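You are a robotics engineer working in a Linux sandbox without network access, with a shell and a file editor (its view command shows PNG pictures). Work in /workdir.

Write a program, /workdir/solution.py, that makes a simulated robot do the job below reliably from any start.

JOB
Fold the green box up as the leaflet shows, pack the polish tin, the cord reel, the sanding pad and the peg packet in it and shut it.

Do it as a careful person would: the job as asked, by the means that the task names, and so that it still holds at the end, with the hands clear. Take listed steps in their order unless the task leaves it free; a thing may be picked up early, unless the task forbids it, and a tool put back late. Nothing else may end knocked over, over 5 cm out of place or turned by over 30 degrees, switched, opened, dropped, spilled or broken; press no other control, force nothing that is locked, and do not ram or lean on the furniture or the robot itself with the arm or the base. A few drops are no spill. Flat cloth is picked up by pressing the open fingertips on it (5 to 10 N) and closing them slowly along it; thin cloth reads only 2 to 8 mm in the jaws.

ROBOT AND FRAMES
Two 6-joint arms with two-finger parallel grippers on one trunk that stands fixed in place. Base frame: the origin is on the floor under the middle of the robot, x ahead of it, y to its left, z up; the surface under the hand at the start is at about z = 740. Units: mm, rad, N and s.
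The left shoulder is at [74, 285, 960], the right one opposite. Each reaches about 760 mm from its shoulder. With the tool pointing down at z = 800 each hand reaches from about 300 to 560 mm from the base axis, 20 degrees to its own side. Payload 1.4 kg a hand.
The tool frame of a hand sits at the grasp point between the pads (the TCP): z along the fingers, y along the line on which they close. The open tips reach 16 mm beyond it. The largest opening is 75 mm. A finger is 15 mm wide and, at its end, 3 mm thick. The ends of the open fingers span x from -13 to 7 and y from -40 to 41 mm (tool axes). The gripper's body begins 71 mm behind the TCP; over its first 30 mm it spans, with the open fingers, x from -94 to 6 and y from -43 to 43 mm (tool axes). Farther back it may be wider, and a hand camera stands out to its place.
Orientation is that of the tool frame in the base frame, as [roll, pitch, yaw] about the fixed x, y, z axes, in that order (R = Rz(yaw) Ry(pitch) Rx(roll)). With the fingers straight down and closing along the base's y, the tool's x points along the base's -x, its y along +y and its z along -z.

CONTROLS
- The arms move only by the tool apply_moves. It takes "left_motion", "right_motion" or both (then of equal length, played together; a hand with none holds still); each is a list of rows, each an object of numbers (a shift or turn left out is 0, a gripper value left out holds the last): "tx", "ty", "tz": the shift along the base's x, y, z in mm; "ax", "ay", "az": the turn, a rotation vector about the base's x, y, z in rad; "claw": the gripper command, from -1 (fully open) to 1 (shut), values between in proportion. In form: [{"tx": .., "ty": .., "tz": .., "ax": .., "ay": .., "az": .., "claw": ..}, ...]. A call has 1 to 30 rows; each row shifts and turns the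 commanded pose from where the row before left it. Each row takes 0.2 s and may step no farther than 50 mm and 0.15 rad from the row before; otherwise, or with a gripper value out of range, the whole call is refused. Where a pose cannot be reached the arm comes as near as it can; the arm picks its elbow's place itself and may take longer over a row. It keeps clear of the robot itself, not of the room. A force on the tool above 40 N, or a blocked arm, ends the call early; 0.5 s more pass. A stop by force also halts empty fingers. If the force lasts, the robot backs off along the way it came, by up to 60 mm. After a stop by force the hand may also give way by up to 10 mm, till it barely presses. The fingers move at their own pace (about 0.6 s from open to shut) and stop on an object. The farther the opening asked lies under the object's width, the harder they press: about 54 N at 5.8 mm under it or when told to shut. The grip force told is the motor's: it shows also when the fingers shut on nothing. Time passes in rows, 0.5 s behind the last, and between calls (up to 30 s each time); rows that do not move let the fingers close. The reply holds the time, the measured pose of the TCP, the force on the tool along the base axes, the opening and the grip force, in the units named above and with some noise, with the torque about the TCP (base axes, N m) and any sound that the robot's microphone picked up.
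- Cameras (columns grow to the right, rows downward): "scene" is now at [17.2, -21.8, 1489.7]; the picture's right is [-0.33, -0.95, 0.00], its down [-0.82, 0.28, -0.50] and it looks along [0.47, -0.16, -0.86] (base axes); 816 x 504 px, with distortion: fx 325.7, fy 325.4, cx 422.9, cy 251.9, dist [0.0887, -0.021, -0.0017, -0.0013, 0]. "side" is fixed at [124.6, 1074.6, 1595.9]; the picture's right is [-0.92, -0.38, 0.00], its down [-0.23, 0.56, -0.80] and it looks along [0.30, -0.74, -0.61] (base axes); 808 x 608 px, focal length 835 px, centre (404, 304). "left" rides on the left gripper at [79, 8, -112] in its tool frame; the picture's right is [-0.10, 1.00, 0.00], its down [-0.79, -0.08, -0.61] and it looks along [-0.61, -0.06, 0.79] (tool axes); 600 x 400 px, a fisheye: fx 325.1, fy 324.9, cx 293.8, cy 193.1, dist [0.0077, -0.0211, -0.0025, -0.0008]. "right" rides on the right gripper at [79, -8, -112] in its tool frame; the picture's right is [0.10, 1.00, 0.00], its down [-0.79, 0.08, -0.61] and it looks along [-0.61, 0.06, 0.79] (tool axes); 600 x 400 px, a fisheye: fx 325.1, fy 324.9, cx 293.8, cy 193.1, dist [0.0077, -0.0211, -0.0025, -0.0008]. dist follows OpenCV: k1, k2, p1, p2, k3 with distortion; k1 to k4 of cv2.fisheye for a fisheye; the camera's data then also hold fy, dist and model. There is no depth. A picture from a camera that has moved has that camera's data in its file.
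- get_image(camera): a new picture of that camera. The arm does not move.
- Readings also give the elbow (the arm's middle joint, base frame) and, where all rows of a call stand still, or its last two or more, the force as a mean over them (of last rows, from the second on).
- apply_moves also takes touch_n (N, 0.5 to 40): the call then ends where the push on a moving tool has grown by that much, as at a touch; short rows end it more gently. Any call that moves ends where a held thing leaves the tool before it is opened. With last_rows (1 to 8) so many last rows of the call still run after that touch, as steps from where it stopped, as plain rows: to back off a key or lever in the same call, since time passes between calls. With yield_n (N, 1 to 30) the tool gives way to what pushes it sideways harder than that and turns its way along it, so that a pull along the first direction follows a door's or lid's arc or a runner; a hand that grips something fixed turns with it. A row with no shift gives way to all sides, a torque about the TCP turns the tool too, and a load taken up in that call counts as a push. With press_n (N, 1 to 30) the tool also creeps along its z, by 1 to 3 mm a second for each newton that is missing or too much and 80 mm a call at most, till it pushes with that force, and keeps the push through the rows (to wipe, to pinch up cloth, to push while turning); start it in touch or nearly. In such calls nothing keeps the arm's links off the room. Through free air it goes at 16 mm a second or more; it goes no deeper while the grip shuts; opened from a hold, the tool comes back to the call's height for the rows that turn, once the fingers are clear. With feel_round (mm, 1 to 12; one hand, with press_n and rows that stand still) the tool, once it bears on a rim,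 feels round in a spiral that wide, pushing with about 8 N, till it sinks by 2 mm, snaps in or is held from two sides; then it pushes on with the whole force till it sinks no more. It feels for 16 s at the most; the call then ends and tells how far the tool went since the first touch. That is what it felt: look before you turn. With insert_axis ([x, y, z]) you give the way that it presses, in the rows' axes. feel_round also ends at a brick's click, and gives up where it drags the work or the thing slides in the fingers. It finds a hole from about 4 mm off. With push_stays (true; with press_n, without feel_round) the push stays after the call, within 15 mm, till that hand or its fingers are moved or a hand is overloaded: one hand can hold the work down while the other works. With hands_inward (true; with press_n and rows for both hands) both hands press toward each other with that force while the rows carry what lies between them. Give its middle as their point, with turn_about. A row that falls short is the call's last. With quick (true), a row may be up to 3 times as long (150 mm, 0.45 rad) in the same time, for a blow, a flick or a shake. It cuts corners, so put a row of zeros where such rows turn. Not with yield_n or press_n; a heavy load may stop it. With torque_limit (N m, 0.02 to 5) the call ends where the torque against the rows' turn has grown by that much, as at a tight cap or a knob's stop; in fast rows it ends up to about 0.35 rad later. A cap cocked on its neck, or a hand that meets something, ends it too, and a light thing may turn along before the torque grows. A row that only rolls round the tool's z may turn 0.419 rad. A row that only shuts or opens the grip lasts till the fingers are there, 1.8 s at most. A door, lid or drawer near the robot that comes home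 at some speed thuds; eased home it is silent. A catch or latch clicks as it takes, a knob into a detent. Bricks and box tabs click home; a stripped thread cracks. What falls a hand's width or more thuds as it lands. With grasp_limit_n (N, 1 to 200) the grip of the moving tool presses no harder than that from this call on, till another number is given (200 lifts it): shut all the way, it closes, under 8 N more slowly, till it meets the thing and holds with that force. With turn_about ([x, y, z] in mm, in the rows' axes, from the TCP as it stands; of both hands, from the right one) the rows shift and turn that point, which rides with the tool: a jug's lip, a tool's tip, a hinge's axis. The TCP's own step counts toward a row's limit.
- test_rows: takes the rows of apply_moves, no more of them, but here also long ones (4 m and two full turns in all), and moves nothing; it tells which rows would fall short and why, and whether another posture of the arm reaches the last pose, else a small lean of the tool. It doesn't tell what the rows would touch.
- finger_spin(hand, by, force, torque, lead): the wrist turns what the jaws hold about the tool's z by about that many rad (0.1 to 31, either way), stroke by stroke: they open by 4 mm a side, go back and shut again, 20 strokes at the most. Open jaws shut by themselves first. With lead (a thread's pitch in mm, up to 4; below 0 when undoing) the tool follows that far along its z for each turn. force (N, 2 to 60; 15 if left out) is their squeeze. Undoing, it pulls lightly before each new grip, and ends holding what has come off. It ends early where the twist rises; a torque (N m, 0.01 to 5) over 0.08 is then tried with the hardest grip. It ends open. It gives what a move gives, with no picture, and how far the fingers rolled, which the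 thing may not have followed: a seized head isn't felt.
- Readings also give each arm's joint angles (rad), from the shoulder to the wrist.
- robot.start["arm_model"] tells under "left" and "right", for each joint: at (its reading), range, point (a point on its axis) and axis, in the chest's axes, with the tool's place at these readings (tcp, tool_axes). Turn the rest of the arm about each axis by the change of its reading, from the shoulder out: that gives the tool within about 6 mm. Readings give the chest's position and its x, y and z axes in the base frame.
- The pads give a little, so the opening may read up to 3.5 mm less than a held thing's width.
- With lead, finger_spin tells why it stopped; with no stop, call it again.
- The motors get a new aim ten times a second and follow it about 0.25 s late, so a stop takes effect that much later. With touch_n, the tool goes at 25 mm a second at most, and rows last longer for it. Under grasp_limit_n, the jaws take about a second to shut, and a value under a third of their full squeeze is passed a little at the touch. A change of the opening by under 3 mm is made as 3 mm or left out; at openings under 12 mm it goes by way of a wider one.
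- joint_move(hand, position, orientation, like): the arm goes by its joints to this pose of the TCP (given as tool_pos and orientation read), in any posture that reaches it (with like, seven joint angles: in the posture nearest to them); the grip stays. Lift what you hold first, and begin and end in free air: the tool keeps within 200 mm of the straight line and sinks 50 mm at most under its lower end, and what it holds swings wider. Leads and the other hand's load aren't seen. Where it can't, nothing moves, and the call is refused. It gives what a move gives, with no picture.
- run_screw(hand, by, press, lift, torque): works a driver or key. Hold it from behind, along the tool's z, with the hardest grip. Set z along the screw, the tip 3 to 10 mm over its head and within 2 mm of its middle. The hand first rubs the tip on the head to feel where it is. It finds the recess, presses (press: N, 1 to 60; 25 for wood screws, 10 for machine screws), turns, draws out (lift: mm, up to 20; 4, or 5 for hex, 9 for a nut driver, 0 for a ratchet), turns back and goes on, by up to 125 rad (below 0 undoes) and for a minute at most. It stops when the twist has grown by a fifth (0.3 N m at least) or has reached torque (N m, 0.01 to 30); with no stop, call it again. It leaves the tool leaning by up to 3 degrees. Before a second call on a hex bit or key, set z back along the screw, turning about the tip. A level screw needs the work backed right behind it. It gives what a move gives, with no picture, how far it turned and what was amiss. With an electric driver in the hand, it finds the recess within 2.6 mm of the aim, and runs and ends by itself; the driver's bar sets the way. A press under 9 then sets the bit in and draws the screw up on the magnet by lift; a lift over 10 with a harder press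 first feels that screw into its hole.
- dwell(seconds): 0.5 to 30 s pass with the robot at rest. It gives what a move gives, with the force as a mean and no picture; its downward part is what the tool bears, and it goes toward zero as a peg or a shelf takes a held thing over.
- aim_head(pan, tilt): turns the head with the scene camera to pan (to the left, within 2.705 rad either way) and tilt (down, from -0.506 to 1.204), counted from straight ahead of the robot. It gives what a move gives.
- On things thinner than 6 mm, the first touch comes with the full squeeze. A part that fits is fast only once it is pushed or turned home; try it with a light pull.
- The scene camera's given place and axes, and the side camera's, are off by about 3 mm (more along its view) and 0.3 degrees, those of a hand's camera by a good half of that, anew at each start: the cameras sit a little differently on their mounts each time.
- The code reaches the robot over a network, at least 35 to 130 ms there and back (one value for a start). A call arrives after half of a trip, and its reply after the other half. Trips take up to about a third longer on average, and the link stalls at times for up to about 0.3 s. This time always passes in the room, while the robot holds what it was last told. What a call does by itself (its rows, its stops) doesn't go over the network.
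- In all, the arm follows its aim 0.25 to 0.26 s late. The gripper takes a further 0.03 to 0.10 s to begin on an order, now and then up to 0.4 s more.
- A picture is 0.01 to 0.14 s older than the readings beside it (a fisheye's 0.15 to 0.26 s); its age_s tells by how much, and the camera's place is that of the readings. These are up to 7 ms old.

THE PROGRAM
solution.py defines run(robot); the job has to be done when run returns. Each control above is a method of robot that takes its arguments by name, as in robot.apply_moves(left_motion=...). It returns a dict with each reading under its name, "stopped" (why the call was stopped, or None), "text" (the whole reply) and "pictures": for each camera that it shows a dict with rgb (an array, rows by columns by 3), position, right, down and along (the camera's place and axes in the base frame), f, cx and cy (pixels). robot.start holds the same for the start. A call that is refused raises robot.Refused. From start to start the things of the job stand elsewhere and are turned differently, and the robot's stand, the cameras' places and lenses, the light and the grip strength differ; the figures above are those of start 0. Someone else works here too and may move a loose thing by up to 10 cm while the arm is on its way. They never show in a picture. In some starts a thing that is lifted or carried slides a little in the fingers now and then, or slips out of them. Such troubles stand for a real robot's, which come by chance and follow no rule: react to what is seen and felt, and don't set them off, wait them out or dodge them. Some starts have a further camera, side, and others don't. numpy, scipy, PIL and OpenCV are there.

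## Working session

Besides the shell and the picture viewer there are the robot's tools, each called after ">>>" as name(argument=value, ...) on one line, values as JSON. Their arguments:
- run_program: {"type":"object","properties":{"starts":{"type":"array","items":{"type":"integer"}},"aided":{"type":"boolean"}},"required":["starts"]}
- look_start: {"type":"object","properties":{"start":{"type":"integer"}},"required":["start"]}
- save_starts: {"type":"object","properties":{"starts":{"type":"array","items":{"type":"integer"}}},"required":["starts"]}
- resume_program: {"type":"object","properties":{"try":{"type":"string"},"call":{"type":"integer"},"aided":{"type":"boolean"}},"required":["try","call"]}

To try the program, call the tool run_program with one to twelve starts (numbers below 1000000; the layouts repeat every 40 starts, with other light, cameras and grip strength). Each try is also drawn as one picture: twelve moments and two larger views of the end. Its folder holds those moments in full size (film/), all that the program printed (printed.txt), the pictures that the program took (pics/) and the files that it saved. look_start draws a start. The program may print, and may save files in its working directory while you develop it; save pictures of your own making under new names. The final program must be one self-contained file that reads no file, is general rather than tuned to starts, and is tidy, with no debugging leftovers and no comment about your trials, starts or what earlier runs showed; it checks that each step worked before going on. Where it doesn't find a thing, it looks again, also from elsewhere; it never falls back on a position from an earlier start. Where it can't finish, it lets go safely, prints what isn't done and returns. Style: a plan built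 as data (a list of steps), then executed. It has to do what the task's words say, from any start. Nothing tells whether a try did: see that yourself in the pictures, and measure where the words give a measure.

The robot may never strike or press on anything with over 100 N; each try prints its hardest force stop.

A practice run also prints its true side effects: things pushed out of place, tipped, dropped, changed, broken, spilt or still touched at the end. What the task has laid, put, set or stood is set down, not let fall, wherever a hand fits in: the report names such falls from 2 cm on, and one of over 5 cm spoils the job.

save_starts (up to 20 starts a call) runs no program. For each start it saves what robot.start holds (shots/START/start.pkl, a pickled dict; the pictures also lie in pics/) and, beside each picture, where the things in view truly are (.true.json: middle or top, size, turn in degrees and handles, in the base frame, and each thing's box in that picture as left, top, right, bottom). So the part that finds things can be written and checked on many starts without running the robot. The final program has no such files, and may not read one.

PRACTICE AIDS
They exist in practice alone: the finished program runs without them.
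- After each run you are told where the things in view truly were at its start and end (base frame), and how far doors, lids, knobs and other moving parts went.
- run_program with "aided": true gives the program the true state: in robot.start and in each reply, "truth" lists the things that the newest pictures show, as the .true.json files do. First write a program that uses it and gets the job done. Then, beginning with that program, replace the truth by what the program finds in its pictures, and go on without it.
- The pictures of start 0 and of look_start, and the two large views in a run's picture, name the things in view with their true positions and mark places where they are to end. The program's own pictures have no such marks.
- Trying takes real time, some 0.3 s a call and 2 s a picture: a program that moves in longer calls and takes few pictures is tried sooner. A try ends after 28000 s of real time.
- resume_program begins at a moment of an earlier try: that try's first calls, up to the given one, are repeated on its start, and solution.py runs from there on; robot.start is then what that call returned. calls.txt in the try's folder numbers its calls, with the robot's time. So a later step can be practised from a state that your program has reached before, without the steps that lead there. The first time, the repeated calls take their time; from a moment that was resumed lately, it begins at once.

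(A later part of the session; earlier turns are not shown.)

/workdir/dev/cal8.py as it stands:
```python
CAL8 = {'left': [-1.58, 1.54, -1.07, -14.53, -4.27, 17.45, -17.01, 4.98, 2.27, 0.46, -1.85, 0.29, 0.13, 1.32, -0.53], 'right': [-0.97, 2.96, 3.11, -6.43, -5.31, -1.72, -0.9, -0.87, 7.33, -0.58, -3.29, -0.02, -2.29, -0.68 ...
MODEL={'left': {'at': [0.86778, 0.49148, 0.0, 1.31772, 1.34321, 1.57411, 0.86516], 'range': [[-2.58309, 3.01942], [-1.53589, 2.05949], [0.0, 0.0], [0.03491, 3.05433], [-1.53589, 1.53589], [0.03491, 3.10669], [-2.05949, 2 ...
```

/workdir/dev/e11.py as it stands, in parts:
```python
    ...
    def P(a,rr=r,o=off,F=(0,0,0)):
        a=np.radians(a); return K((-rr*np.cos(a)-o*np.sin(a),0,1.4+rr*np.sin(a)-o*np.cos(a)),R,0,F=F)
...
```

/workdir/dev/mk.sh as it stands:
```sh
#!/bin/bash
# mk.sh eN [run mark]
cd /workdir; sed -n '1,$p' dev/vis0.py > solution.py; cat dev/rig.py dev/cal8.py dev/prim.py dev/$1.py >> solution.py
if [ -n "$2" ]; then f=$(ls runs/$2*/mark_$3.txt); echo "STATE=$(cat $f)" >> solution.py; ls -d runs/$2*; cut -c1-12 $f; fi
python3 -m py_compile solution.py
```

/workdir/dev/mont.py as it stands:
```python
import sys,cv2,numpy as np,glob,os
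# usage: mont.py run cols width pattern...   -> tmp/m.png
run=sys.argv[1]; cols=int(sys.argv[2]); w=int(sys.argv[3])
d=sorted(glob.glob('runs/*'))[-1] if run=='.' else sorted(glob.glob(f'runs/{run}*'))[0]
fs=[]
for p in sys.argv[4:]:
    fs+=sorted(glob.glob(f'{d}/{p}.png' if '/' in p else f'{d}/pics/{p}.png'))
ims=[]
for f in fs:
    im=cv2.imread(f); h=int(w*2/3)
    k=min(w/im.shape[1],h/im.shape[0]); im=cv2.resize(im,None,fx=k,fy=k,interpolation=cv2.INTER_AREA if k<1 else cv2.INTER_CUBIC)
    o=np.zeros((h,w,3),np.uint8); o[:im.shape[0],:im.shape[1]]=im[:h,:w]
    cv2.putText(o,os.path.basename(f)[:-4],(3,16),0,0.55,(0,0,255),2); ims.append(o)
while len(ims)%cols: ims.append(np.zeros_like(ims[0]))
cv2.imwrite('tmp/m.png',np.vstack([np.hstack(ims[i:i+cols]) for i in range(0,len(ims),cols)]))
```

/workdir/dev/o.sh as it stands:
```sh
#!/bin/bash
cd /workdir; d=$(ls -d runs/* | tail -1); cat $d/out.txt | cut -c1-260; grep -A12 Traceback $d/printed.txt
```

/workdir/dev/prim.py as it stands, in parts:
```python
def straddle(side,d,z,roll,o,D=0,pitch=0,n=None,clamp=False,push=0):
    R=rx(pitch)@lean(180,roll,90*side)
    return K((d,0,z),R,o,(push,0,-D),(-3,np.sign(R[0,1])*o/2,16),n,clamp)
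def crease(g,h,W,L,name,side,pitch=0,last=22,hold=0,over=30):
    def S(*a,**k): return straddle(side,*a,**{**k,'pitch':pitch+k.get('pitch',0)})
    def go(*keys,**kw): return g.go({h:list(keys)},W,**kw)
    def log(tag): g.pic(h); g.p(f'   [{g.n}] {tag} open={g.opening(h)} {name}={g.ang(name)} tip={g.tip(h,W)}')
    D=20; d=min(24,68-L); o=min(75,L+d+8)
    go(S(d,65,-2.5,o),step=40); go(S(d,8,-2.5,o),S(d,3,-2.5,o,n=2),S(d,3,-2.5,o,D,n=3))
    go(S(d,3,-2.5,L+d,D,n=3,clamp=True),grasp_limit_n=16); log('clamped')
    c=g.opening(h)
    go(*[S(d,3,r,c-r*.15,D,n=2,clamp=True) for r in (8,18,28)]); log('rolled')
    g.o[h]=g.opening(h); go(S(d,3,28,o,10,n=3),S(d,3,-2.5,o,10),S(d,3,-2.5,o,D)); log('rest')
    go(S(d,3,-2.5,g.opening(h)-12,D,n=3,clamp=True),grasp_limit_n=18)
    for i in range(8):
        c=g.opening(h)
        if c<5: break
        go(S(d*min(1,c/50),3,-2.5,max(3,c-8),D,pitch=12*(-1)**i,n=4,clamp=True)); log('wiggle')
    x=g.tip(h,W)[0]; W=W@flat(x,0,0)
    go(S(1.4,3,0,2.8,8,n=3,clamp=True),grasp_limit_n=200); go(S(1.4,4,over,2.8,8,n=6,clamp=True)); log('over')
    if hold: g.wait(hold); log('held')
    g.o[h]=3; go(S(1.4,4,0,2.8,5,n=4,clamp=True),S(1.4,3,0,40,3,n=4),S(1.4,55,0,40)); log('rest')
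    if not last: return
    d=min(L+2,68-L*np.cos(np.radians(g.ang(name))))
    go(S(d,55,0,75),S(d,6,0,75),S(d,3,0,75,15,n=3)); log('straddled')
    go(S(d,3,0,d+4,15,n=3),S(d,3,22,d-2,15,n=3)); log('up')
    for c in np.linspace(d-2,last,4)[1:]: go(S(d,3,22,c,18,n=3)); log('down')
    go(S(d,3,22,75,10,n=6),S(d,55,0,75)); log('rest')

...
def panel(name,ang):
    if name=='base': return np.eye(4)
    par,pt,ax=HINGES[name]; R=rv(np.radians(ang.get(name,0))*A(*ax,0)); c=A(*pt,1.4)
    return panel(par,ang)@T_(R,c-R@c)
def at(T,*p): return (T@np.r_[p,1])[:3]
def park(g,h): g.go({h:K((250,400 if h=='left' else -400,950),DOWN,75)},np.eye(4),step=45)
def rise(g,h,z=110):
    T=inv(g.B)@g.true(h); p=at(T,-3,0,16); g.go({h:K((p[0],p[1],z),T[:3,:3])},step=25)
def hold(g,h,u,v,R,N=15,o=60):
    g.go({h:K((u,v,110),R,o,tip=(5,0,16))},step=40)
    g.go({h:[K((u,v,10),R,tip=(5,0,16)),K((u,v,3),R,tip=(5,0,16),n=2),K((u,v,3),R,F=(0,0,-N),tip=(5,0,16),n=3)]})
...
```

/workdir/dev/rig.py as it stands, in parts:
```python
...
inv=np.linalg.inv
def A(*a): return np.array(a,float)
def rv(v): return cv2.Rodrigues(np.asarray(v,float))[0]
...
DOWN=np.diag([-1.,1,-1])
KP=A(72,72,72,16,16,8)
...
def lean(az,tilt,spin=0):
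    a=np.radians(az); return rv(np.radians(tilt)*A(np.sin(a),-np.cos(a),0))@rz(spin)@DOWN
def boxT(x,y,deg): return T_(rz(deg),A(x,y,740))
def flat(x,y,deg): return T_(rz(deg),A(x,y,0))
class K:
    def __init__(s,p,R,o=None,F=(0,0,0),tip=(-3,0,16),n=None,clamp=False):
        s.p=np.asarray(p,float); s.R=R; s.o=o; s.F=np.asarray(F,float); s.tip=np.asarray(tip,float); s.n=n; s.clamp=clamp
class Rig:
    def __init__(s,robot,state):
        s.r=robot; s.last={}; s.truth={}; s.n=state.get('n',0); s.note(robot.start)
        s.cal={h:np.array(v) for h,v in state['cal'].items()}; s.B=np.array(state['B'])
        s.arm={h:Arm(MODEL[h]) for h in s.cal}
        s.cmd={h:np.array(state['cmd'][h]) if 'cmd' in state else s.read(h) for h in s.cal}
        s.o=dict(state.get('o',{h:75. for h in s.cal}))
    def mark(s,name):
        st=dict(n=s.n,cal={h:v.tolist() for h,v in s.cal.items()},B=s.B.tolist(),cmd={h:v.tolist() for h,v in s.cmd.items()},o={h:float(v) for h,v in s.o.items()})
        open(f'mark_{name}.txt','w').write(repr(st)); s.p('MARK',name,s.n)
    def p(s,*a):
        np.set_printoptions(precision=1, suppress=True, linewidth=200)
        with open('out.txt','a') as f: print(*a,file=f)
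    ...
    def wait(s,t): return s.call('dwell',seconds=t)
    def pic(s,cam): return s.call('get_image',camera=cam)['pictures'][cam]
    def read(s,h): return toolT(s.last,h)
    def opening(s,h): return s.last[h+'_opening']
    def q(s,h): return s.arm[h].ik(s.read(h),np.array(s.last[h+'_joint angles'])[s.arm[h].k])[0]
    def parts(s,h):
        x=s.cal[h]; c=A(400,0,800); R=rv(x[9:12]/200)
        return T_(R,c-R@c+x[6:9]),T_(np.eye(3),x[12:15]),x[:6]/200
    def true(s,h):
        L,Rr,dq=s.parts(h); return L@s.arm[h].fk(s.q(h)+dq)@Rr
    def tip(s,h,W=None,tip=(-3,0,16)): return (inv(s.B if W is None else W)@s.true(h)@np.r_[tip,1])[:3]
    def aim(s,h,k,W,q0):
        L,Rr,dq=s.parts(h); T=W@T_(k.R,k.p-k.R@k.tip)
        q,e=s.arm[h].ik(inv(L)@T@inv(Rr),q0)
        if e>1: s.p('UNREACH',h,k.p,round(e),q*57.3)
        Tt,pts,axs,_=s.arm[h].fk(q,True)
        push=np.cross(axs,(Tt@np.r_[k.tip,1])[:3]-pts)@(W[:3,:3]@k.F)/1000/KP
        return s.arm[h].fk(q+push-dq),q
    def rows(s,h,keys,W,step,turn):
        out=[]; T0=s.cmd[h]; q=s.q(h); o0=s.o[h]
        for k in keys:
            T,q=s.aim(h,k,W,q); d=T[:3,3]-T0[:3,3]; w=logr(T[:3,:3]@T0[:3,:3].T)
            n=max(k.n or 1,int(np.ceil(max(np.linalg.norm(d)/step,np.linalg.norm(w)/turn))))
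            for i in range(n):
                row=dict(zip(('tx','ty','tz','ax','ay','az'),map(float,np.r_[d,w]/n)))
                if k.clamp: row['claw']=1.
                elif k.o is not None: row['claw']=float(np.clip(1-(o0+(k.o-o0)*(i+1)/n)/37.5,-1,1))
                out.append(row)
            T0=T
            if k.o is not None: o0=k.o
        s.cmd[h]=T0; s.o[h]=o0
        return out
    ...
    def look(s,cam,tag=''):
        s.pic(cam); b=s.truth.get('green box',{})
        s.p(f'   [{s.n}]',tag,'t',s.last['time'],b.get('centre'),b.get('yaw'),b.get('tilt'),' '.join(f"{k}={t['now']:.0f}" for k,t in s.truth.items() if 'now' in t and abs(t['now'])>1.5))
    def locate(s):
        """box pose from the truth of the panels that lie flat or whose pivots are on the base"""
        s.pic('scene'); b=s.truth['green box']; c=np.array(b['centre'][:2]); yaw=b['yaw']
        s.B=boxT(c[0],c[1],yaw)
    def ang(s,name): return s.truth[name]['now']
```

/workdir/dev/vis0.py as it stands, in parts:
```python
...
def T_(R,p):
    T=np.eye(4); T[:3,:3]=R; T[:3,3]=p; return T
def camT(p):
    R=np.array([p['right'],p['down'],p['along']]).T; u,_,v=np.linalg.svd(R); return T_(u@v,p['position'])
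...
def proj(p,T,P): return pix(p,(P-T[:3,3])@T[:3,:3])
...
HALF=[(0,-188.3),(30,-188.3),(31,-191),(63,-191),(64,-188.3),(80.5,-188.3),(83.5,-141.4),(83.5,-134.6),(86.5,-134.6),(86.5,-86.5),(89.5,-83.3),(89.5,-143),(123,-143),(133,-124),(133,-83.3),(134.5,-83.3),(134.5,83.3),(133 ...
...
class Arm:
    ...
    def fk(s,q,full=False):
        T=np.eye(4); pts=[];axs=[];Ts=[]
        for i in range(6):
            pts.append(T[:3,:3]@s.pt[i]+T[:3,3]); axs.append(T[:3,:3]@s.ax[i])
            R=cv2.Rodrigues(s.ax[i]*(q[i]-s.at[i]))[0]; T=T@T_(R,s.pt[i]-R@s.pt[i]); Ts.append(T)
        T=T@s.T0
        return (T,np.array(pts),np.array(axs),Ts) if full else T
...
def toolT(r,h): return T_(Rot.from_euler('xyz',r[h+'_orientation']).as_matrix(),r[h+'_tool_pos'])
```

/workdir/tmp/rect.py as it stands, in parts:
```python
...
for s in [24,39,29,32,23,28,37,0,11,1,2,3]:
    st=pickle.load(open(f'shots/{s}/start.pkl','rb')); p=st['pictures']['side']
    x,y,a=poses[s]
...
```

>>> resume_program(try="021_start8", call=69, aided=true)

```text
start 8: the program ran to its end; ended at 214 s after 66 calls; force stops 0; side effects: kit box back is still touched; picture: runs/024_start8/film.png
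truly, at the start (base frame, mm): green box middle [384.0, -27.0, 741.0], turned 3.0 degrees; polish tin middle [382.0, -286.0, 750.0], turned 178.0 degrees; green box inside top [384.0, -25.0, 743.0], turned 3.0 degrees; cord reel middle [547.0, -278.0, 751.0], turned 79.0 degrees; sanding pad middle [291.0, -368.0, 750.0], turned -25.0 degrees; peg packet middle [245.0, -227.0, 750.0], turned 78.0 degrees; green box left side middle [274.0, -32.0, 741.0], turned to 0.0 degrees (shut 90.0, open 0.0); green box left back ear middle [269.0, 78.0, 741.0], turned to 0.0 degrees (shut 90.0, open 0.0); green box left front ear middle [280.0, -145.0, 741.0], turned to -0.0 degrees (shut 90.0, open 0.0); green box back wall middle [379.0, 84.0, 741.0], turned to -0.0 degrees (shut 90.0, open 0.0); green box front wall middle [390.0, -138.0, 741.0], turned to -0.0 degrees (shut 90.0, open 0.0); green box wall top middle [391.0, -165.0, 741.0], turned to -0.0 degrees (shut 90.0, open 0.0); green box left lid wing middle [273.0, 187.0, 741.0], turned to 0.0 degrees (shut 90.0, open 0.0); green box inner wall middle [393.0, -192.0, 741.0], turned to 0.0 degrees (shut 90.0, open 0.0); green box right side middle [495.0, -21.0, 741.0], turned to 0.0 degrees (shut 90.0, open 0.0); green box lid middle [374.0, 189.0, 741.0], turned to 0.0 degrees (shut 90.0, open 0.0)
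truly, at the end (base frame, mm): green box middle [378.0, -27.0, 741.0], turned 5.0 degrees; polish tin middle [382.0, -286.0, 750.0], turned 178.0 degrees; green box inside top [378.0, -26.0, 743.0], turned 5.0 degrees; cord reel middle [547.0, -278.0, 751.0], turned 79.0 degrees; sanding pad middle [291.0, -368.0, 750.0], turned -25.0 degrees; peg packet middle [245.0, -227.0, 750.0], turned 78.0 degrees; green box back wall middle [368.0, 83.0, 741.0], turned to 0.0 degrees (shut 90.0, open 0.0); green box right back ear middle [463.0, 91.0, 764.0], turned to 0.1 degrees (shut 90.0, open 0.0); green box left back ear middle [272.0, 74.0, 763.0], turned to -1.2 degrees (shut 90.0, open 0.0); green box right lid wing middle [449.0, 199.0, 758.0], turned to 61.0 degrees (shut 90.0, open 0.0); green box lid middle [358.0, 188.0, 742.0], turned to 0.1 degrees (shut 90.0, open 0.0); green box right side middle [473.0, -19.0, 764.0], turned to 68.8 degrees (shut 90.0, open 0.0); green box left side middle [283.0, -36.0, 764.0], turned to 68.2 degrees (shut 90.0, open 0.0); green box left lid wing middle [258.0, 182.0, 742.0], turned to 0.1 degrees (shut 90.0, open 0.0); green box lid flap middle [349.0, 289.0, 742.0], turned to 0.3 degrees (shut 90.0, open 0.0); green box front wall middle [388.0, -138.0, 742.0], turned to 0.2 degrees (shut 90.0, open 0.0)
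truly, parts that move: green box left side turns from 90 (shut) to 0 (open) degrees: 0 at the start, 0 to 135.2 on the way, 68.2 at the end; green box left back ear turns from 90 (shut) to 0 (open) degrees: 0 at the start, -1.8 to 0 on the way, -1.2 at the end; green box left front ear turns from 90 (shut) to 0 (open) degrees: -0 at the start, -1.8 to 0.1 on the way, -1.3 at the end; green box back wall turns from 90 (shut) to 0 (open) degrees: -0 at the start, -0.1 to 0.2 on the way, 0 at the end; green box front wall turns from 90 (shut) to 0 (open) degrees: -0 at the start, -0 to 0.8 on the way, 0.2 at the end; green box wall top turns from 90 (shut) to 0 (open) degrees: -0 at the start, -0 to 0.2 on the way, 0.2 at the end; green box left lid wing turns from 90 (shut) to 0 (open) degrees: 0 at the start, 0 to 0.1 on the way, 0.1 at the end; green box inner wall turns from 90 (shut) to 0 (open) degrees: 0 at the start, 0 to 0 on the way, -0 at the end
```

```bash
cd /workdir; dev/o.sh; python3 dev/mont.py . 2 700 '*side'
```

```text
UNREACH right [106.7 -38.8 110. ] 8 [ 32.7  71.4  20.3  88.   89.4 -60.4]
[76] 80 r tip=[-2.1 -0.5 39.3] F=[-3.6 -0.5  0.1] open=0.0
   [77]  t 117.6 [382.0, -30.0, 741.0] 4.0 0 right side=69 left side=100
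[78] 100 r tip=[ 6.5 -0.7 39.6] F=[-3.3 -0.6 -0.1] open=0.0
   [79]  t 120.4 [382.0, -30.0, 741.0] 4.0 0 right side=69 left side=108
[80] 120 r tip=[15.3 -1.2 35.9] F=[-4.  -0.6  4.4] open=0.0
   [81]  t 122.8 [382.0, -30.0, 741.0] 4.0 0 right side=69 left side=119
[82] 140 r tip=[20.2 -2.  28.1] F=[-4.1  0.7  2.7] open=0.0
   [83]  t 124.9 [382.0, -30.0, 741.0] 4.0 0 right side=69 left side=130
[84] 160 r tip=[16.7 -2.6 20.3] F=[-4.5 -0.6  6. ] open=0.0
   [85]  t 126.5 [382.0, -30.0, 741.0] 4.0 0 right side=69 left side=135 left front ear=-2
   [88] rest t 141.3 [382.0, -30.0, 741.0] 4.0 0 right side=69 left side=68
MARK d 92
   [96] clamped open=65.4 right lid wing=0.6 tip=[-8.   2.2 -0.6]
   [98] rolled open=49.8 right lid wing=14.5 tip=[ 3.   1.8 12.9]
   [100] rest open=71.7 right lid wing=14.5 tip=[-11.8   1.9  -0.5]
   [103] wiggle open=59.4 right lid wing=22.3 tip=[-9.2  3.3  2.1]
   [105] wiggle open=54.0 right lid wing=25.5 tip=[-10.6   3.4   1.7]
   [107] wiggle open=45.3 right lid wing=39.5 tip=[-10.7   1.6   2.7]
   [109] wiggle open=36.9 right lid wing=47.3 tip=[-10.5   3.    1.5]
   [111] wiggle open=2.4 right lid wing=89.2 tip=[-2.2  1.5  2.6]
   [114] over open=2.1 right lid wing=119.3 tip=[ 0.3 -0.1  2.5]
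   [116] rest open=40.2 right lid wing=61.0 tip=[-16.9   0.8  52.7]
[122] 80 l tip=[-8.9  1.1 26.8] F=[-7.9 -0.1 -0.1] open=0.0
   [123]  t 189.0 [378.0, -28.0, 741.0] 5.0 0 right side=69 left side=68 right lid wing=92
[124] 100 l tip=[-3.3  0.8 28.3] F=[-8.6 -0.8 -0.6] open=0.0
   [125]  t 191.6 [378.0, -28.0, 741.0] 5.0 0 right side=69 left side=68 right lid wing=103
[126] 120 l tip=[-0.2  1.  26.4] F=[-5.4  0.4  0.8] open=0.0
   [127]  t 194.2 [378.0, -28.0, 741.0] 5.0 0 right side=69 left side=68 right lid wing=109
[128] 140 l tip=[-1.4  0.5 21.9] F=[-5.2 -0.9  1.6] open=0.0
   [129]  t 197.0 [378.0, -28.0, 741.0] 5.0 0 right side=69 left side=68 right lid wing=109
[130] 160 l tip=[-4.2  0.5 17.9] F=[-5.3  0.6  3.3] open=0.0
   [131]  t 199.4 [378.0, -27.0, 741.0] 5.0 0 right side=69 left side=68 right lid wing=104
   [134] rest t 214.2 [378.0, -27.0, 741.0] 5.0 0 right side=69 left side=68 right lid wing=61
```

```bash
cd /workdir; cat > tmp/lay.py <<'E'
import sys,json,glob; sys.path.insert(0,'dev')
from vis0 import *
ims=[]
S=0.26
X0,X1,Y0,Y1=80,900,-620,760
def px(P): return np.c_[(Y1-P[:,1])*S,(X1-P[:,0])*S].astype(np.int32)
H=np.array(HALF); O=np.r_[H,H[::-1]*[-1,1]]
for s in range(40):
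    st=pickle.load(open(f'shots/{s}/start.pkl','rb')); p=st['pictures']['scene']
    Y,X=np.meshgrid(np.arange(Y1,Y0,-1/S),np.arange(X1,X0,-1/S))
    m=proj(p,camT(p),np.stack([X,Y,np.full_like(X,740)],-1)).astype(np.float32)
    im=cv2.remap(p['rgb'],m[...,0],m[...,1],cv2.INTER_LINEAR)[...,::-1].copy()
    cv2.polylines(im,[px(O+[400,-20])],True,(255,0,0),1)
    cv2.putText(im,str(s),(3,16),0,0.6,(0,0,255),2); ims.append(im)
for k in (0,1): cv2.imwrite(f'tmp/lay{k}.png',np.vstack([np.hstack(ims[i:i+5]) for i in range(20*k,20*k+20,5)]))
E
python3 tmp/lay.py
```

```text
(no output)
```

View /workdir/tmp/lay0.png

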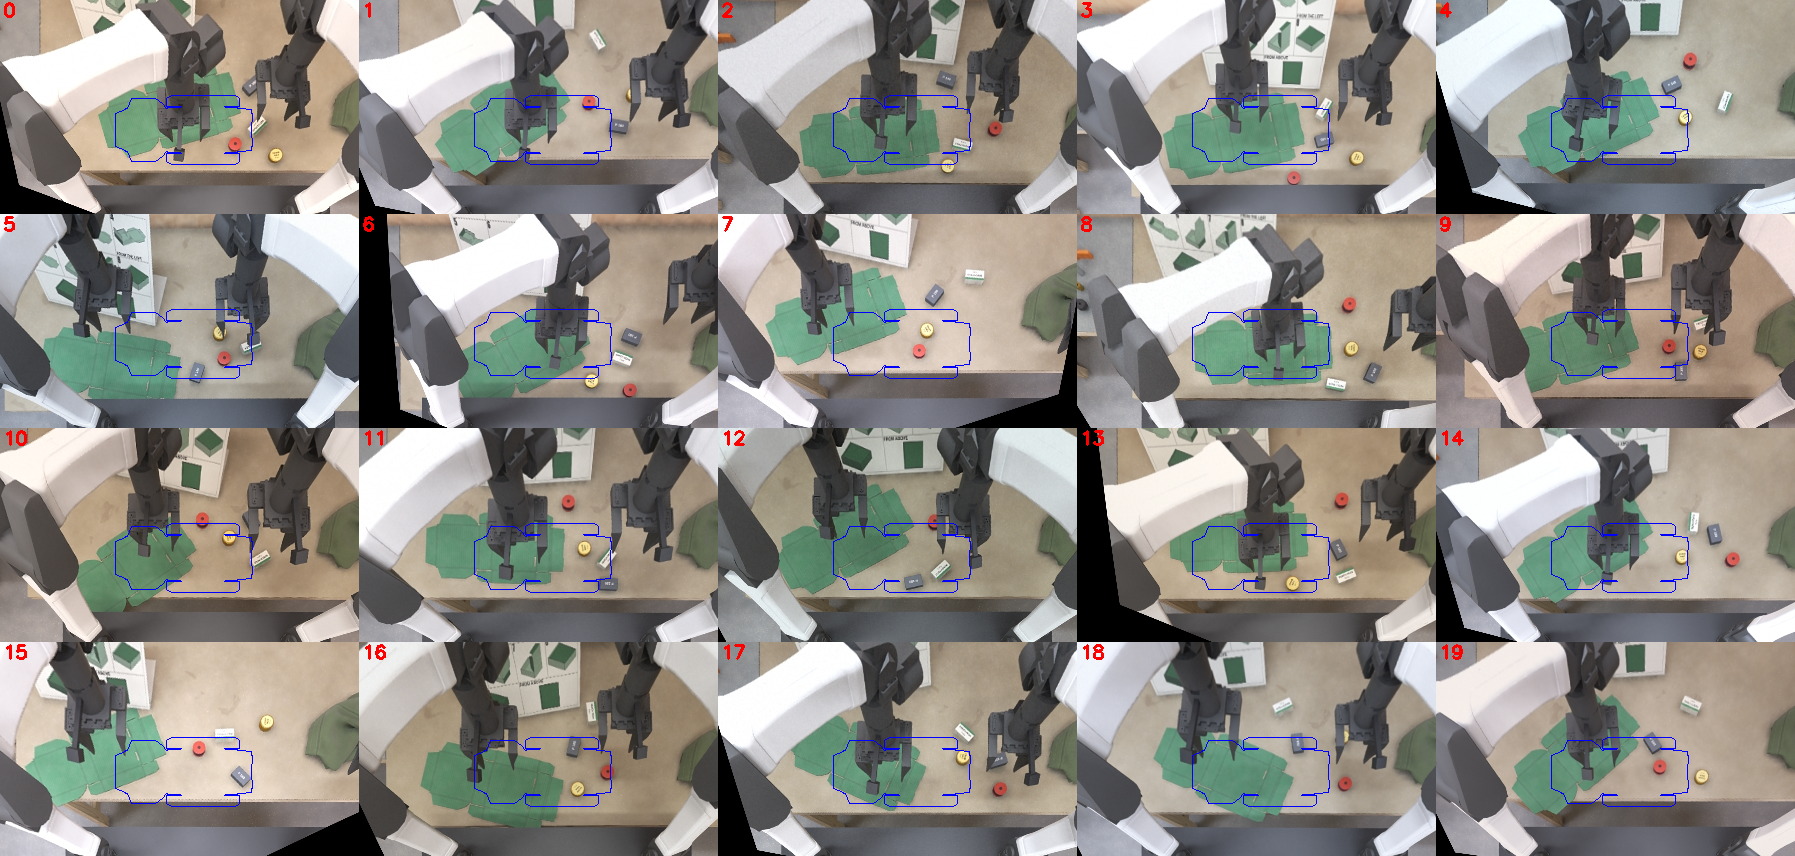

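View /workdir/tmp/lay1.png

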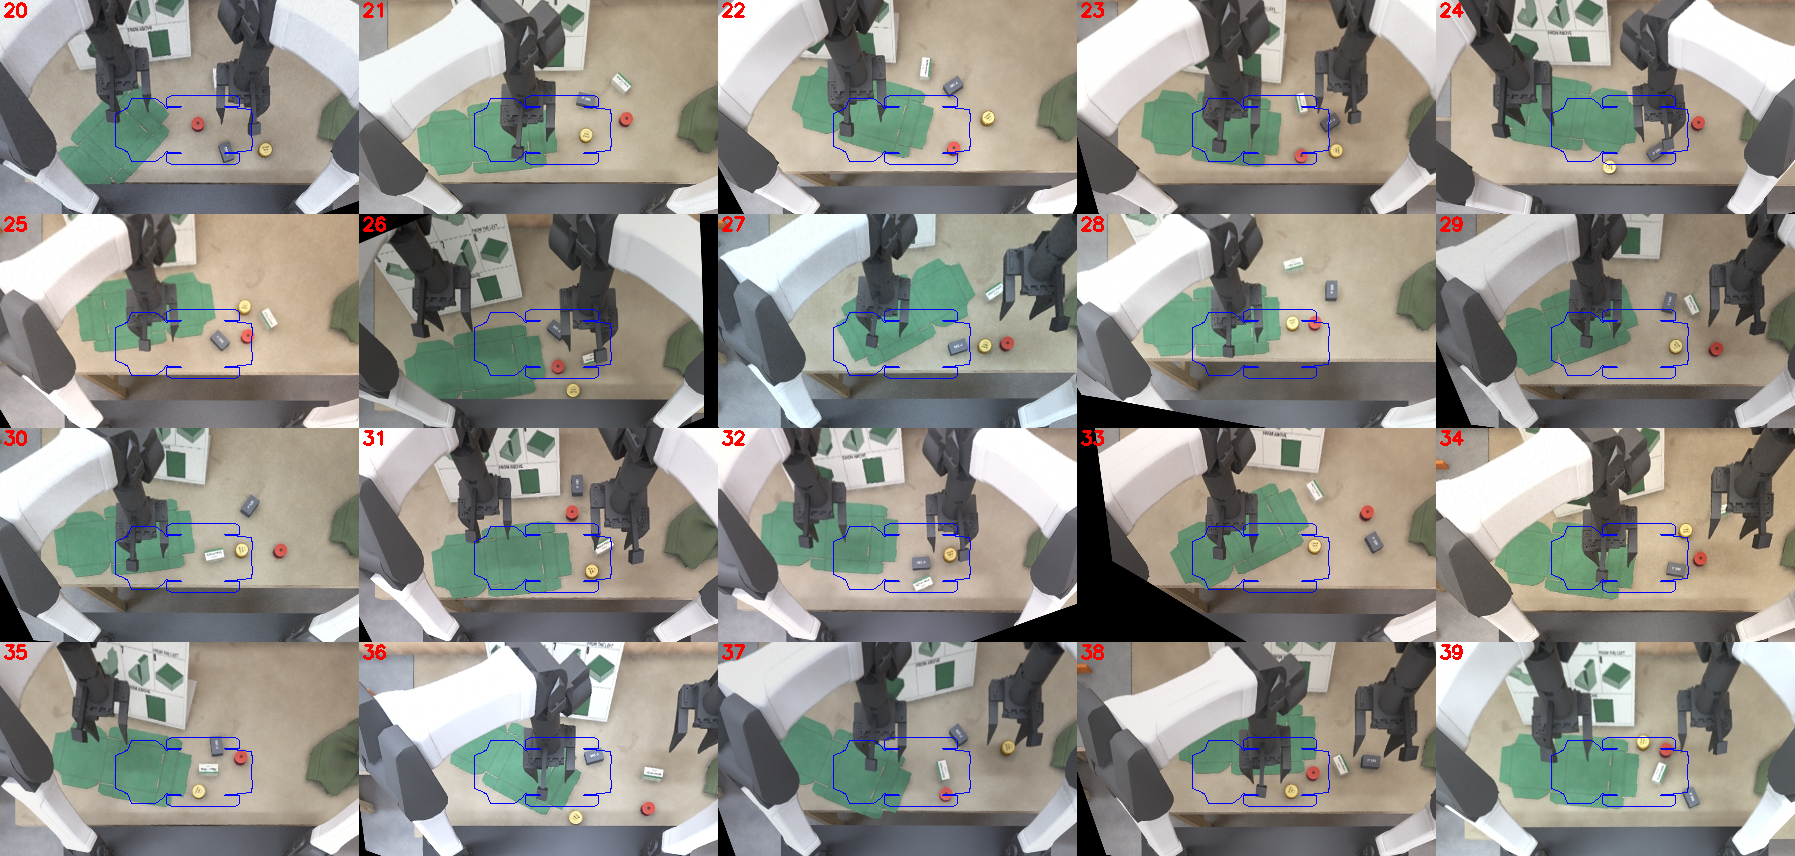

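```bash
cd /workdir; python3 - <<'E'
s=open('dev/prim.py').read()
i=s.index('def crease'); j=s.index('HINGES=')
new='''def crease(g,h,W,L,name,side,pitch=0,stages=3,hold=10,last=19,roll=35):
    def S(*a,**k): return straddle(side,*a,**{**k,'pitch':pitch+k.get('pitch',0)})
    def go(*keys,**kw): return g.go({h:list(keys)},W,**kw)
    def log(tag): g.pic(h); g.p(f'   [{g.n}] {tag} open={g.opening(h)} {name}={g.ang(name)} tip={g.tip(h,W)}')
    D=20; d=min(24,68-L); o=min(75,L+d+8)
    go(S(d,75,-2.5,o),step=40); go(S(d,8,-2.5,o),S(d,3,-2.5,o,n=2),S(d,3,-2.5,o,D,n=3))
    go(S(d,3,-2.5,L+d,D,n=3,clamp=True),grasp_limit_n=16)
    c=g.opening(h)
    go(*[S(d,3,r,c-r*.15,D,n=2,clamp=True) for r in (8,18,28)]); log('rolled')
    g.o[h]=g.opening(h)
    if stages==1:
        go(S(d,3,28,o,10,n=3),S(d,3,10,o),S(d,75,0,o)); log('rest'); return
    go(S(d,3,28,o,10,n=3),S(d,3,-2.5,o,10),S(d,3,-2.5,o,D))
    go(S(d,3,-2.5,g.opening(h)-12,D,n=3,clamp=True),grasp_limit_n=18)
    for i in range(10):
        c=g.opening(h)
        if c<5: break
        go(S(d*min(1,c/50),3,-2.5,max(3,c-8),D,pitch=12*(-1)**i,n=4,clamp=True))
    log(f'wiggled {i}')
    x=g.tip(h,W)[0]; W=W@flat(x,0,0)
    go(S(1.4,3,0,2.8,8,n=3,clamp=True),grasp_limit_n=200); go(S(1.4,4,30,2.8,8,n=6,clamp=True)); log('over')
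    g.o[h]=3; go(S(1.4,4,0,2.8,5,n=4,clamp=True),S(1.4,3,0,40,3,n=4),S(1.4,55,0,40)); log('rest')
    if stages==2: return
    d=min(L-4,69-L*np.cos(np.radians(58)))
    go(S(d,55,0,75),S(d,6,0,75),S(d,3,0,75,D,n=3))
    go(S(d,3,0,d+8,D,n=4,push=2),S(d,3,roll,d+2,D,n=3,push=5)); log('up')
    for c in np.linspace(d+2,last,4)[1:]: go(S(d,3,roll,c,D+2,n=3,push=5)); log('down')
    g.wait(hold); log('held')
    go(S(d,3,roll,50,10,n=5),S(d,3,0,75,5,n=3),S(d,75,0,75)); log('rest')

'''
s=s[:i]+new+s[j:]
s+='''
def peg(O,I,F=(0,0),n=None,side=1,clamp=False):
    d=np.subtract(I,O); o=np.hypot(*d); R=lean(0,np.degrees(np.arctan2(d[1],d[0])),90*side)
    return K((I[0],0,I[1]),R,o,(F[0],0,F[1]),(-3,np.sign(R[0,1])*o/2,16),n,clamp)
def tipk(I,tilt,o,F=(0,0),n=None,side=1,clamp=False):
    R=lean(0,tilt,90*side); return K((I[0],0,I[1]),R,o,(F[0],0,F[1]),(-3,np.sign(R[0,1])*o/2,16),n,clamp)
'''
open('dev/prim.py','w').write(s)
E
cat > dev/e12.py <<'E'
STATE=dict(cal=CAL8,B=boxT(384,-27,2.8))
def run(robot):
    g=Rig(robot,STATE)
    park(g,'left')
    crease(g,'right',g.B@flat(-86.5,-30,0),48,'left side',1)
    g.locate(); g.mark('a')
    crease(g,'right',g.B@flat(86.5,-40,180),48,'right side',-1)
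    g.locate(); g.mark('b')
    crease(g,'right',g.B@flat(0,-141.4,90),47,'inner wall',-1,stages=1)
    g.locate(); g.look('right'); g.mark('c')
E
dev/mk.sh e12
```

```text
(no output)
```

>>> run_program(starts=[8], aided=true)

```text
start 8: the program ran to its end; ended at 117 s after 74 calls; force stops 0; side effects: none; picture: runs/025_start8/film.png
truly, at the start (base frame, mm): green box middle [384.0, -27.0, 741.0], turned 3.0 degrees; polish tin middle [382.0, -286.0, 750.0], turned 178.0 degrees; green box inside top [384.0, -25.0, 743.0], turned 3.0 degrees; cord reel middle [547.0, -278.0, 751.0], turned 79.0 degrees; sanding pad middle [291.0, -368.0, 750.0], turned -25.0 degrees; peg packet middle [245.0, -227.0, 750.0], turned 78.0 degrees; green box left side middle [274.0, -32.0, 741.0], turned to 0.0 degrees (shut 90.0, open 0.0); green box left back ear middle [269.0, 78.0, 741.0], turned to 0.0 degrees (shut 90.0, open 0.0); green box left front ear middle [280.0, -145.0, 741.0], turned to -0.0 degrees (shut 90.0, open 0.0); green box back wall middle [379.0, 84.0, 741.0], turned to -0.0 degrees (shut 90.0, open 0.0); green box front wall middle [390.0, -138.0, 741.0], turned to -0.0 degrees (shut 90.0, open 0.0); green box wall top middle [391.0, -165.0, 741.0], turned to -0.0 degrees (shut 90.0, open 0.0); green box left lid wing middle [273.0, 187.0, 741.0], turned to 0.0 degrees (shut 90.0, open 0.0); green box inner wall middle [393.0, -192.0, 741.0], turned to 0.0 degrees (shut 90.0, open 0.0); green box right side middle [495.0, -21.0, 741.0], turned to 0.0 degrees (shut 90.0, open 0.0); green box lid middle [374.0, 189.0, 741.0], turned to 0.0 degrees (shut 90.0, open 0.0)
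truly, at the end (base frame, mm): green box middle [406.0, -24.0, 742.0], turned 5.0 degrees; polish tin middle [382.0, -286.0, 750.0], turned 178.0 degrees; green box inside top [406.0, -22.0, 743.0], turned 5.0 degrees; cord reel middle [547.0, -278.0, 751.0], turned 79.0 degrees; sanding pad middle [291.0, -368.0, 750.0], turned -25.0 degrees; peg packet middle [245.0, -227.0, 750.0], turned 78.0 degrees; green box wall top middle [418.0, -162.0, 742.0], turned to 0.7 degrees (shut 90.0, open 0.0); green box inner wall middle [420.0, -188.0, 742.0], turned to -0.3 degrees (shut 90.0, open 0.0); green box front wall middle [416.0, -134.0, 741.0], turned to 0.0 degrees (shut 90.0, open 0.0); green box left front ear middle [321.0, -144.0, 764.0], turned to -0.9 degrees (shut 90.0, open 0.0); green box right front ear middle [526.0, -127.0, 742.0], turned to 0.9 degrees (shut 90.0, open 0.0); green box left side middle [312.0, -32.0, 764.0], turned to 71.0 degrees (shut 90.0, open 0.0); green box right side middle [517.0, -15.0, 742.0], turned to 0.1 degrees (shut 90.0, open 0.0); green box back wall middle [397.0, 87.0, 742.0], turned to -0.1 degrees (shut 90.0, open 0.0); green box lid flap middle [380.0, 292.0, 742.0], turned to 0.0 degrees (shut 90.0, open 0.0); green box left back ear middle [303.0, 78.0, 764.0], turned to -0.9 degrees (shut 90.0, open 0.0)
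truly, parts that move: green box left side turns from 90 (shut) to 0 (open) degrees: 0 at the start, 0 to 125.3 on the way, 71 at the end; green box left back ear turns from 90 (shut) to 0 (open) degrees: 0 at the start, -1 to 0 on the way, -0.9 at the end; green box left front ear turns from 90 (shut) to 0 (open) degrees: -0 at the start, -0.9 to -0 on the way, -0.9 at the end; green box back wall turns from 90 (shut) to 0 (open) degrees: -0 at the start, -1.7 to 0.4 on the way, -0.1 at the end; green box front wall turns from 90 (shut) to 0 (open) degrees: -0 at the start, -0.1 to 2.4 on the way, 0 at the end; green box wall top turns from 90 (shut) to 0 (open) degrees: -0 at the start, -0 to 0.7 on the way, 0.7 at the end; green box left lid wing turns from 90 (shut) to 0 (open) degrees: 0 at the start, 0 to 0 on the way, 0 at the end; green box inner wall turns from 90 (shut) to 0 (open) degrees: 0 at the start, -0.3 to 0 on the way, -0.3 at the end
```

```bash
cd /workdir; dev/o.sh
```

```text
   [6] rolled open=41.4 left side=13.7 tip=[-9.3  -0.67 10.94]
   [15] wiggled 6 open=2.4 left side=87.6 tip=[-4.3 -4.7  0.1]
   [18] over open=2.4 left side=110.9 tip=[ 8.7 -3.7  5.5]
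   [20] rest open=40.2 left side=56.7 tip=[-19.2  -1.5  54.6]
   [23] up open=43.8 left side=104.3 tip=[21.3 -3.5 13.7]
   [25] down open=35.7 left side=113.8 tip=[26.8 -1.8  9.1]
   [27] down open=26.4 left side=125.3 tip=[31.8 -1.   5.2]
  [28] TEXT stopped in row 3 (right hand): the held thing left the tool; the commanded pose is now the measured one
   SHORT/STOP stopped in row 3 (right hand): the held thing left the tool; the commanded pose is now the measured one
   [29] down open=17.7 left side=107.2 tip=[25.4  3.1  5.9]
   [31] held open=17.7 left side=109.8 tip=[26.5  2.1  5.7]
   [33] rest open=75.0 left side=71.4 tip=[22.4  3.1 60.7]
MARK a 34
UNREACH right [20.  0. 75.] 12 [ 31.5  84.8   2.   88.   88.2 -62.6]
UNREACH right [20.  0.  8.] 3 [ 31.6  86.3  13.8  82.2  88.2 -62.6]
UNREACH right [20.  0.  3.] 3 [ 31.6  86.9  13.8  81.7  88.2 -62.5]
UNREACH right [20.  0.  3.] 3 [ 31.6  86.9  13.8  81.7  88.2 -62.5]
UNREACH right [20.  0.  3.] 255 [ 34.2 118.    2.   88.   93.6 -59.1]
UNREACH right [20.  0.  3.] 265 [ 36.3 118.    2.   88.   99.4 -57. ]
UNREACH right [20.  0.  3.] 273 [ 38.7 118.    2.   88.  106.1 -55.3]
  [38] TEXT stopped in row 5 (right hand): the arm was blocked (hand on something outside); the commanded pose is now the measured one
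   SHORT/STOP stopped in row 5 (right hand): the arm was blocked (hand on something outside); the commanded pose is now the measured one
   [39] rolled open=36.9 right side=0.1 tip=[-12.9   2.5   1.2]
UNREACH right [20.  0.  3.] 3 [ 31.6  86.9  13.8  81.7  88.2 -62.5]
UNREACH right [20.  0.  3.] 3 [ 31.6  86.9  13.8  81.7  88.2 -62.5]
UNREACH right [20.  0.  3.] 19 [ 35.7  91.    8.   88.   98.2 -57.8]
UNREACH right [20.  0.  3.] 252 [ 28.5 118.    2.   88.   77.3 -65.7]
  [43] TEXT stopped in row 5 (right hand): the arm was blocked (hand on something outside); the commanded pose is now the measured one
   SHORT/STOP stopped in row 5 (right hand): the arm was blocked (hand on something outside); the commanded pose is now the measured one
UNREACH right [19.  0.  3.] 19 [ 35.9  82.6  24.9  80.1  98.2 -57.5]
   [46] wiggled 4 open=0.0 right side=0.1 tip=[4.6 5.9 0.3]
   [49] over open=0.0 right side=0.1 tip=[-0.5  5.9  1.3]
   [51] rest open=39.9 right side=0.1 tip=[-26.7  -8.6  48.2]
   [54] up open=44.1 right side=0.1 tip=[23.2 -6.2 11.2]
   [56] down open=35.7 right side=0.1 tip=[26.7 -6.2  8.6]
   [58] down open=27.0 right side=0.1 tip=[29.9 -6.4  5.4]
   [60] down open=20.7 right side=0.1 tip=[32.2 -6.8  3.9]
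   [62] held open=20.7 right side=0.1 tip=[32.2 -6.7  4. ]
   [64] rest open=74.7 right side=0.1 tip=[-1.6 -9.8 64.6]
MARK b 65
   [70] rolled open=24.0 inner wall=-0.3 tip=[ 9.3 -7.2  7.6]
   [72] rest open=74.7 inner wall=-0.3 tip=[-8.9 -6.2 67. ]
   [74]  t 116.6 [406.0, -24.0, 742.0] 5.0 0 left side=71
MARK c 74
```

```bash
cd /workdir; cat > tmp/ikd.py <<'E'
import sys; sys.path.insert(0,'dev')
from vis0 import *
exec(open('dev/cal8.py').read())
for st in (8,0,5):
  M=pickle.load(open(f'shots/{st}/start.pkl','rb'))['arm_model']
  for h in ('left','right'):
    a=Arm(M[h])
    for q in ([0,0,np.pi/2,0,np.pi/2,0],):
        T,pts,axs,_=a.fk(np.array(q),True)
        np.set_printoptions(precision=3,suppress=True)
        if st==8: print(h,q); print(np.c_[pts,axs])
        print(T[:3].ravel())
E
python3 tmp/ikd.py
```

```text
left [0, 0, 1.5707963267948966, 0, 1.5707963267948966, 0]
[[  60.     300.     919.1      0.       0.      -1.   ]
 [  80.012  299.95   960.       0.       1.       0.   ]
 [  80.032  300.022 1223.952    0.       1.       0.   ]
 [ 325.02   299.918 1284.005    0.       1.       0.   ]
 [ 399.097  299.994 1323.542    0.      -0.       1.   ]
 [ 434.327  299.988 1284.036   -1.      -0.       0.   ]]
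[  -0.       0.       1.     565.33    -0.       1.      -0.     300.      -1.      -0.      -0.    1240.012]
right [0, 0, 1.5707963267948966, 0, 1.5707963267948966, 0]
[[  60.    -300.     919.1      0.       0.       1.   ]
 [  80.032 -299.952  960.       0.       1.       0.   ]
 [  80.006 -299.984 1224.02     0.       1.       0.   ]
 [ 325.009 -300.024 1284.022    0.       1.       0.   ]
 [ 399.006 -300.022 1323.487   -0.       0.      -1.   ]
 [ 434.31  -300.028 1283.987    1.      -0.      -0.   ]]
[  -0.       0.       1.     565.301    0.       1.      -0.    -300.047   -1.       0.      -0.    1239.954]
[   0.       0.       1.     565.3     -0.       1.      -0.     299.988   -1.      -0.       0.    1239.969]
[   0.      -0.       1.     565.297    0.       1.       0.    -299.962   -1.       0.       0.    1240.021]
[  -0.       0.       1.     565.198    0.       1.      -0.     299.993   -1.       0.      -0.    1239.996]
[   0.       0.       1.     565.235    0.       1.      -0.    -299.955   -1.       0.       0.    1240.089]
```

```bash
cd /workdir; python3 - <<'E'
s=open('dev/rig.py').read()
s=s.replace("class K:", '''SHOULDER={'left':A(60,300,960),'right':A(60,-300,960)}
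LOW=A(-2.5,-1.536,-1.25,-1.536,-1.536,-2.059); HIGH=A(2.5,2.059,1.484,1.536,1.536,2.059)
TOOL=np.array([[0,0,1.],[0,1,0],[-1,0,0]])
LINKS=((A(0,0,0),2),(A(20,0,0),1),(A(0,0,264),1),(A(245,0,60),1),(A(74,0,0),2),(A(0,0,0),0))
def fk(h,q):
    p=SHOULDER[h].copy(); R=np.eye(3); pts=[]; axs=[]
    for (d,i),a in zip(LINKS,q):
        p=p+R@d; pts.append(p); axs.append(R[:,i]); R=R@rv(np.eye(3)[i]*a)
    return T_(R@TOOL,p+R@A(166.3,0,-44)),np.array(pts),np.array(axs)
def ik(h,T):
    w=T[:3,3]-166.3*T[:3,2]-44*T[:3,0]-SHOULDER[h]; a=np.arctan2(w[1],w[0])
    M=rv([0,0,-a])@T[:3,:3]@TOOL.T
    e=np.arcsin(np.clip(M[1,0],-1,1)); g=np.arctan2(-M[2,0],M[0,0]); f=np.arctan2(-M[1,2],M[1,1])
    if g<-np.pi/2: g+=2*np.pi
    r,z=np.hypot(w[0],w[1])-20-74*np.cos(g),w[2]+74*np.sin(g); L1,L2=264.,np.hypot(245,60)
    bend=np.arccos(np.clip((r*r+z*z-L1*L1-L2*L2)/(2*L1*L2),-1,1))
    b=np.arctan2(r,z)-np.arctan2(L2*np.sin(bend),L1+L2*np.cos(bend)); c=bend-np.pi/2+np.arctan2(60,245)
    return A(a,b,c,g-b-c,e,f)
def room(q): return np.degrees(np.minimum(q-LOW,HIGH-q)).min()
class K:''')
s=s.replace("        s.arm={h:Arm(MODEL[h]) for h in s.cal}\n","")
s=s.replace("s.arm[h].ik(s.read(h),np.array(s.last[h+'_joint angles'])[s.arm[h].k])[0]","ik(h,s.read(h))")
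s=s.replace("x[:6]/200","x[:6]/200*(A(1,1,1,1,-1,1) if h=='right' else A(-1,1,1,1,1,-1))")
s=s.replace("s.arm[h].fk(s.q(h)+dq)","fk(h,s.q(h)+dq)[0]")
i=s.index("    def aim"); j=s.index("    def rows")
s=s[:i]+'''    def aim(s,h,k,W,q0):
        L,Rr,dq=s.parts(h); T=W@T_(k.R,k.p-k.R@k.tip)
        q=ik(h,inv(L)@T@inv(Rr)); Tt,pts,axs=fk(h,q)
        push=np.cross(axs,(Tt@np.r_[k.tip,1])[:3]-pts)@(W[:3,:3]@k.F)/1000/KP
        c=q+push-dq
        if room(c)<0: s.p('UNREACH',h,k.p,c*57.3)
        return fk(h,np.clip(c,LOW,HIGH))[0],q
'''+s[j:]
open('dev/rig.py','w').write(s)
E
cat > tmp/t.py <<'E'
exec(open('dev/vis0.py').read()); exec(open('dev/rig.py').read())
st=pickle.load(open('shots/8/start.pkl','rb'))
for h in ('left','right'):
    T=toolT(st,h); q=ik(h,T); print(q, st[h+'_joint angles'], np.abs(fk(h,q)[0]-T).max())
E
python3 tmp/t.py
cat >> dev/prim.py <<'E'
def ear(g,h,su,sv,R,theta,top=150,wait=8):
    nm=('left' if su<0 else 'right'); name=nm+(' front ear' if sv<0 else ' back ear')
    def P(a,z=24,off=8,f=0):
        T=panel(name,{nm+' side':theta,name:a}); p=at(T,su*(86.5+33),sv*(83.3+45),-off); return K((p[0],p[1],z),R,0,F=T[:3,2]*f*A(1,1,0))
    g.go({h:P(-25,100)},step=40); g.go({h:P(-25)})
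    g.go({h:[P(a,f=1.5) for a in np.linspace(0,top,8)]},step=10)
    g.wait(wait); g.look(h,'held')
    g.go({h:[P(115),P(80,off=12),P(80,100,12)]},step=15); g.look(h,'rest')
def away(g,h): 
    rise(g,h); g.go({h:K((0,220 if h=='left' else -220,120),DOWN)},step=40)
E
cat > dev/e13.py <<'E'
def run(robot):
    g=Rig(robot,STATE)
    rise(g,'right'); g.go({'right':K((0,-200,110),DOWN)},step=40); g.locate()
    crease(g,'right',g.B@flat(0,-141.4,90),47,'inner wall',1,stages=1)
    away(g,'right'); g.locate(); g.look('right'); g.mark('c')
    hold(g,'left',0,50,lean(-90,20,0))
    for su,th in ((-1,63),(1,69)): ear(g,'right',su,-1,lean(90,15,0),th)
    away(g,'right'); away(g,'left'); g.locate(); g.mark('d')
    hold(g,'right',0,-25,lean(90,20,0),o=40)
    for su,th in ((-1,63),(1,69)): ear(g,'left',su,1,lean(-90,15,0),th)
    away(g,'left'); away(g,'right'); g.locate(); g.pic('side'); g.mark('e')
E
dev/mk.sh e13 021 b
```

```text
[-0.87  0.49 -0.25  1.34  0.   -0.87] [0.867, 0.492, 0.0, 1.318, 1.344, 1.574, 0.866] 1.1368683772161603e-13
[-0.12 -0.03  0.27  1.33  0.01 -0.12] [-0.117, -0.03, 0.0, 1.843, 1.33, 1.566, -0.122] 1.1368683772161603e-13
runs/021_start8
{'n': 69, 'c
```

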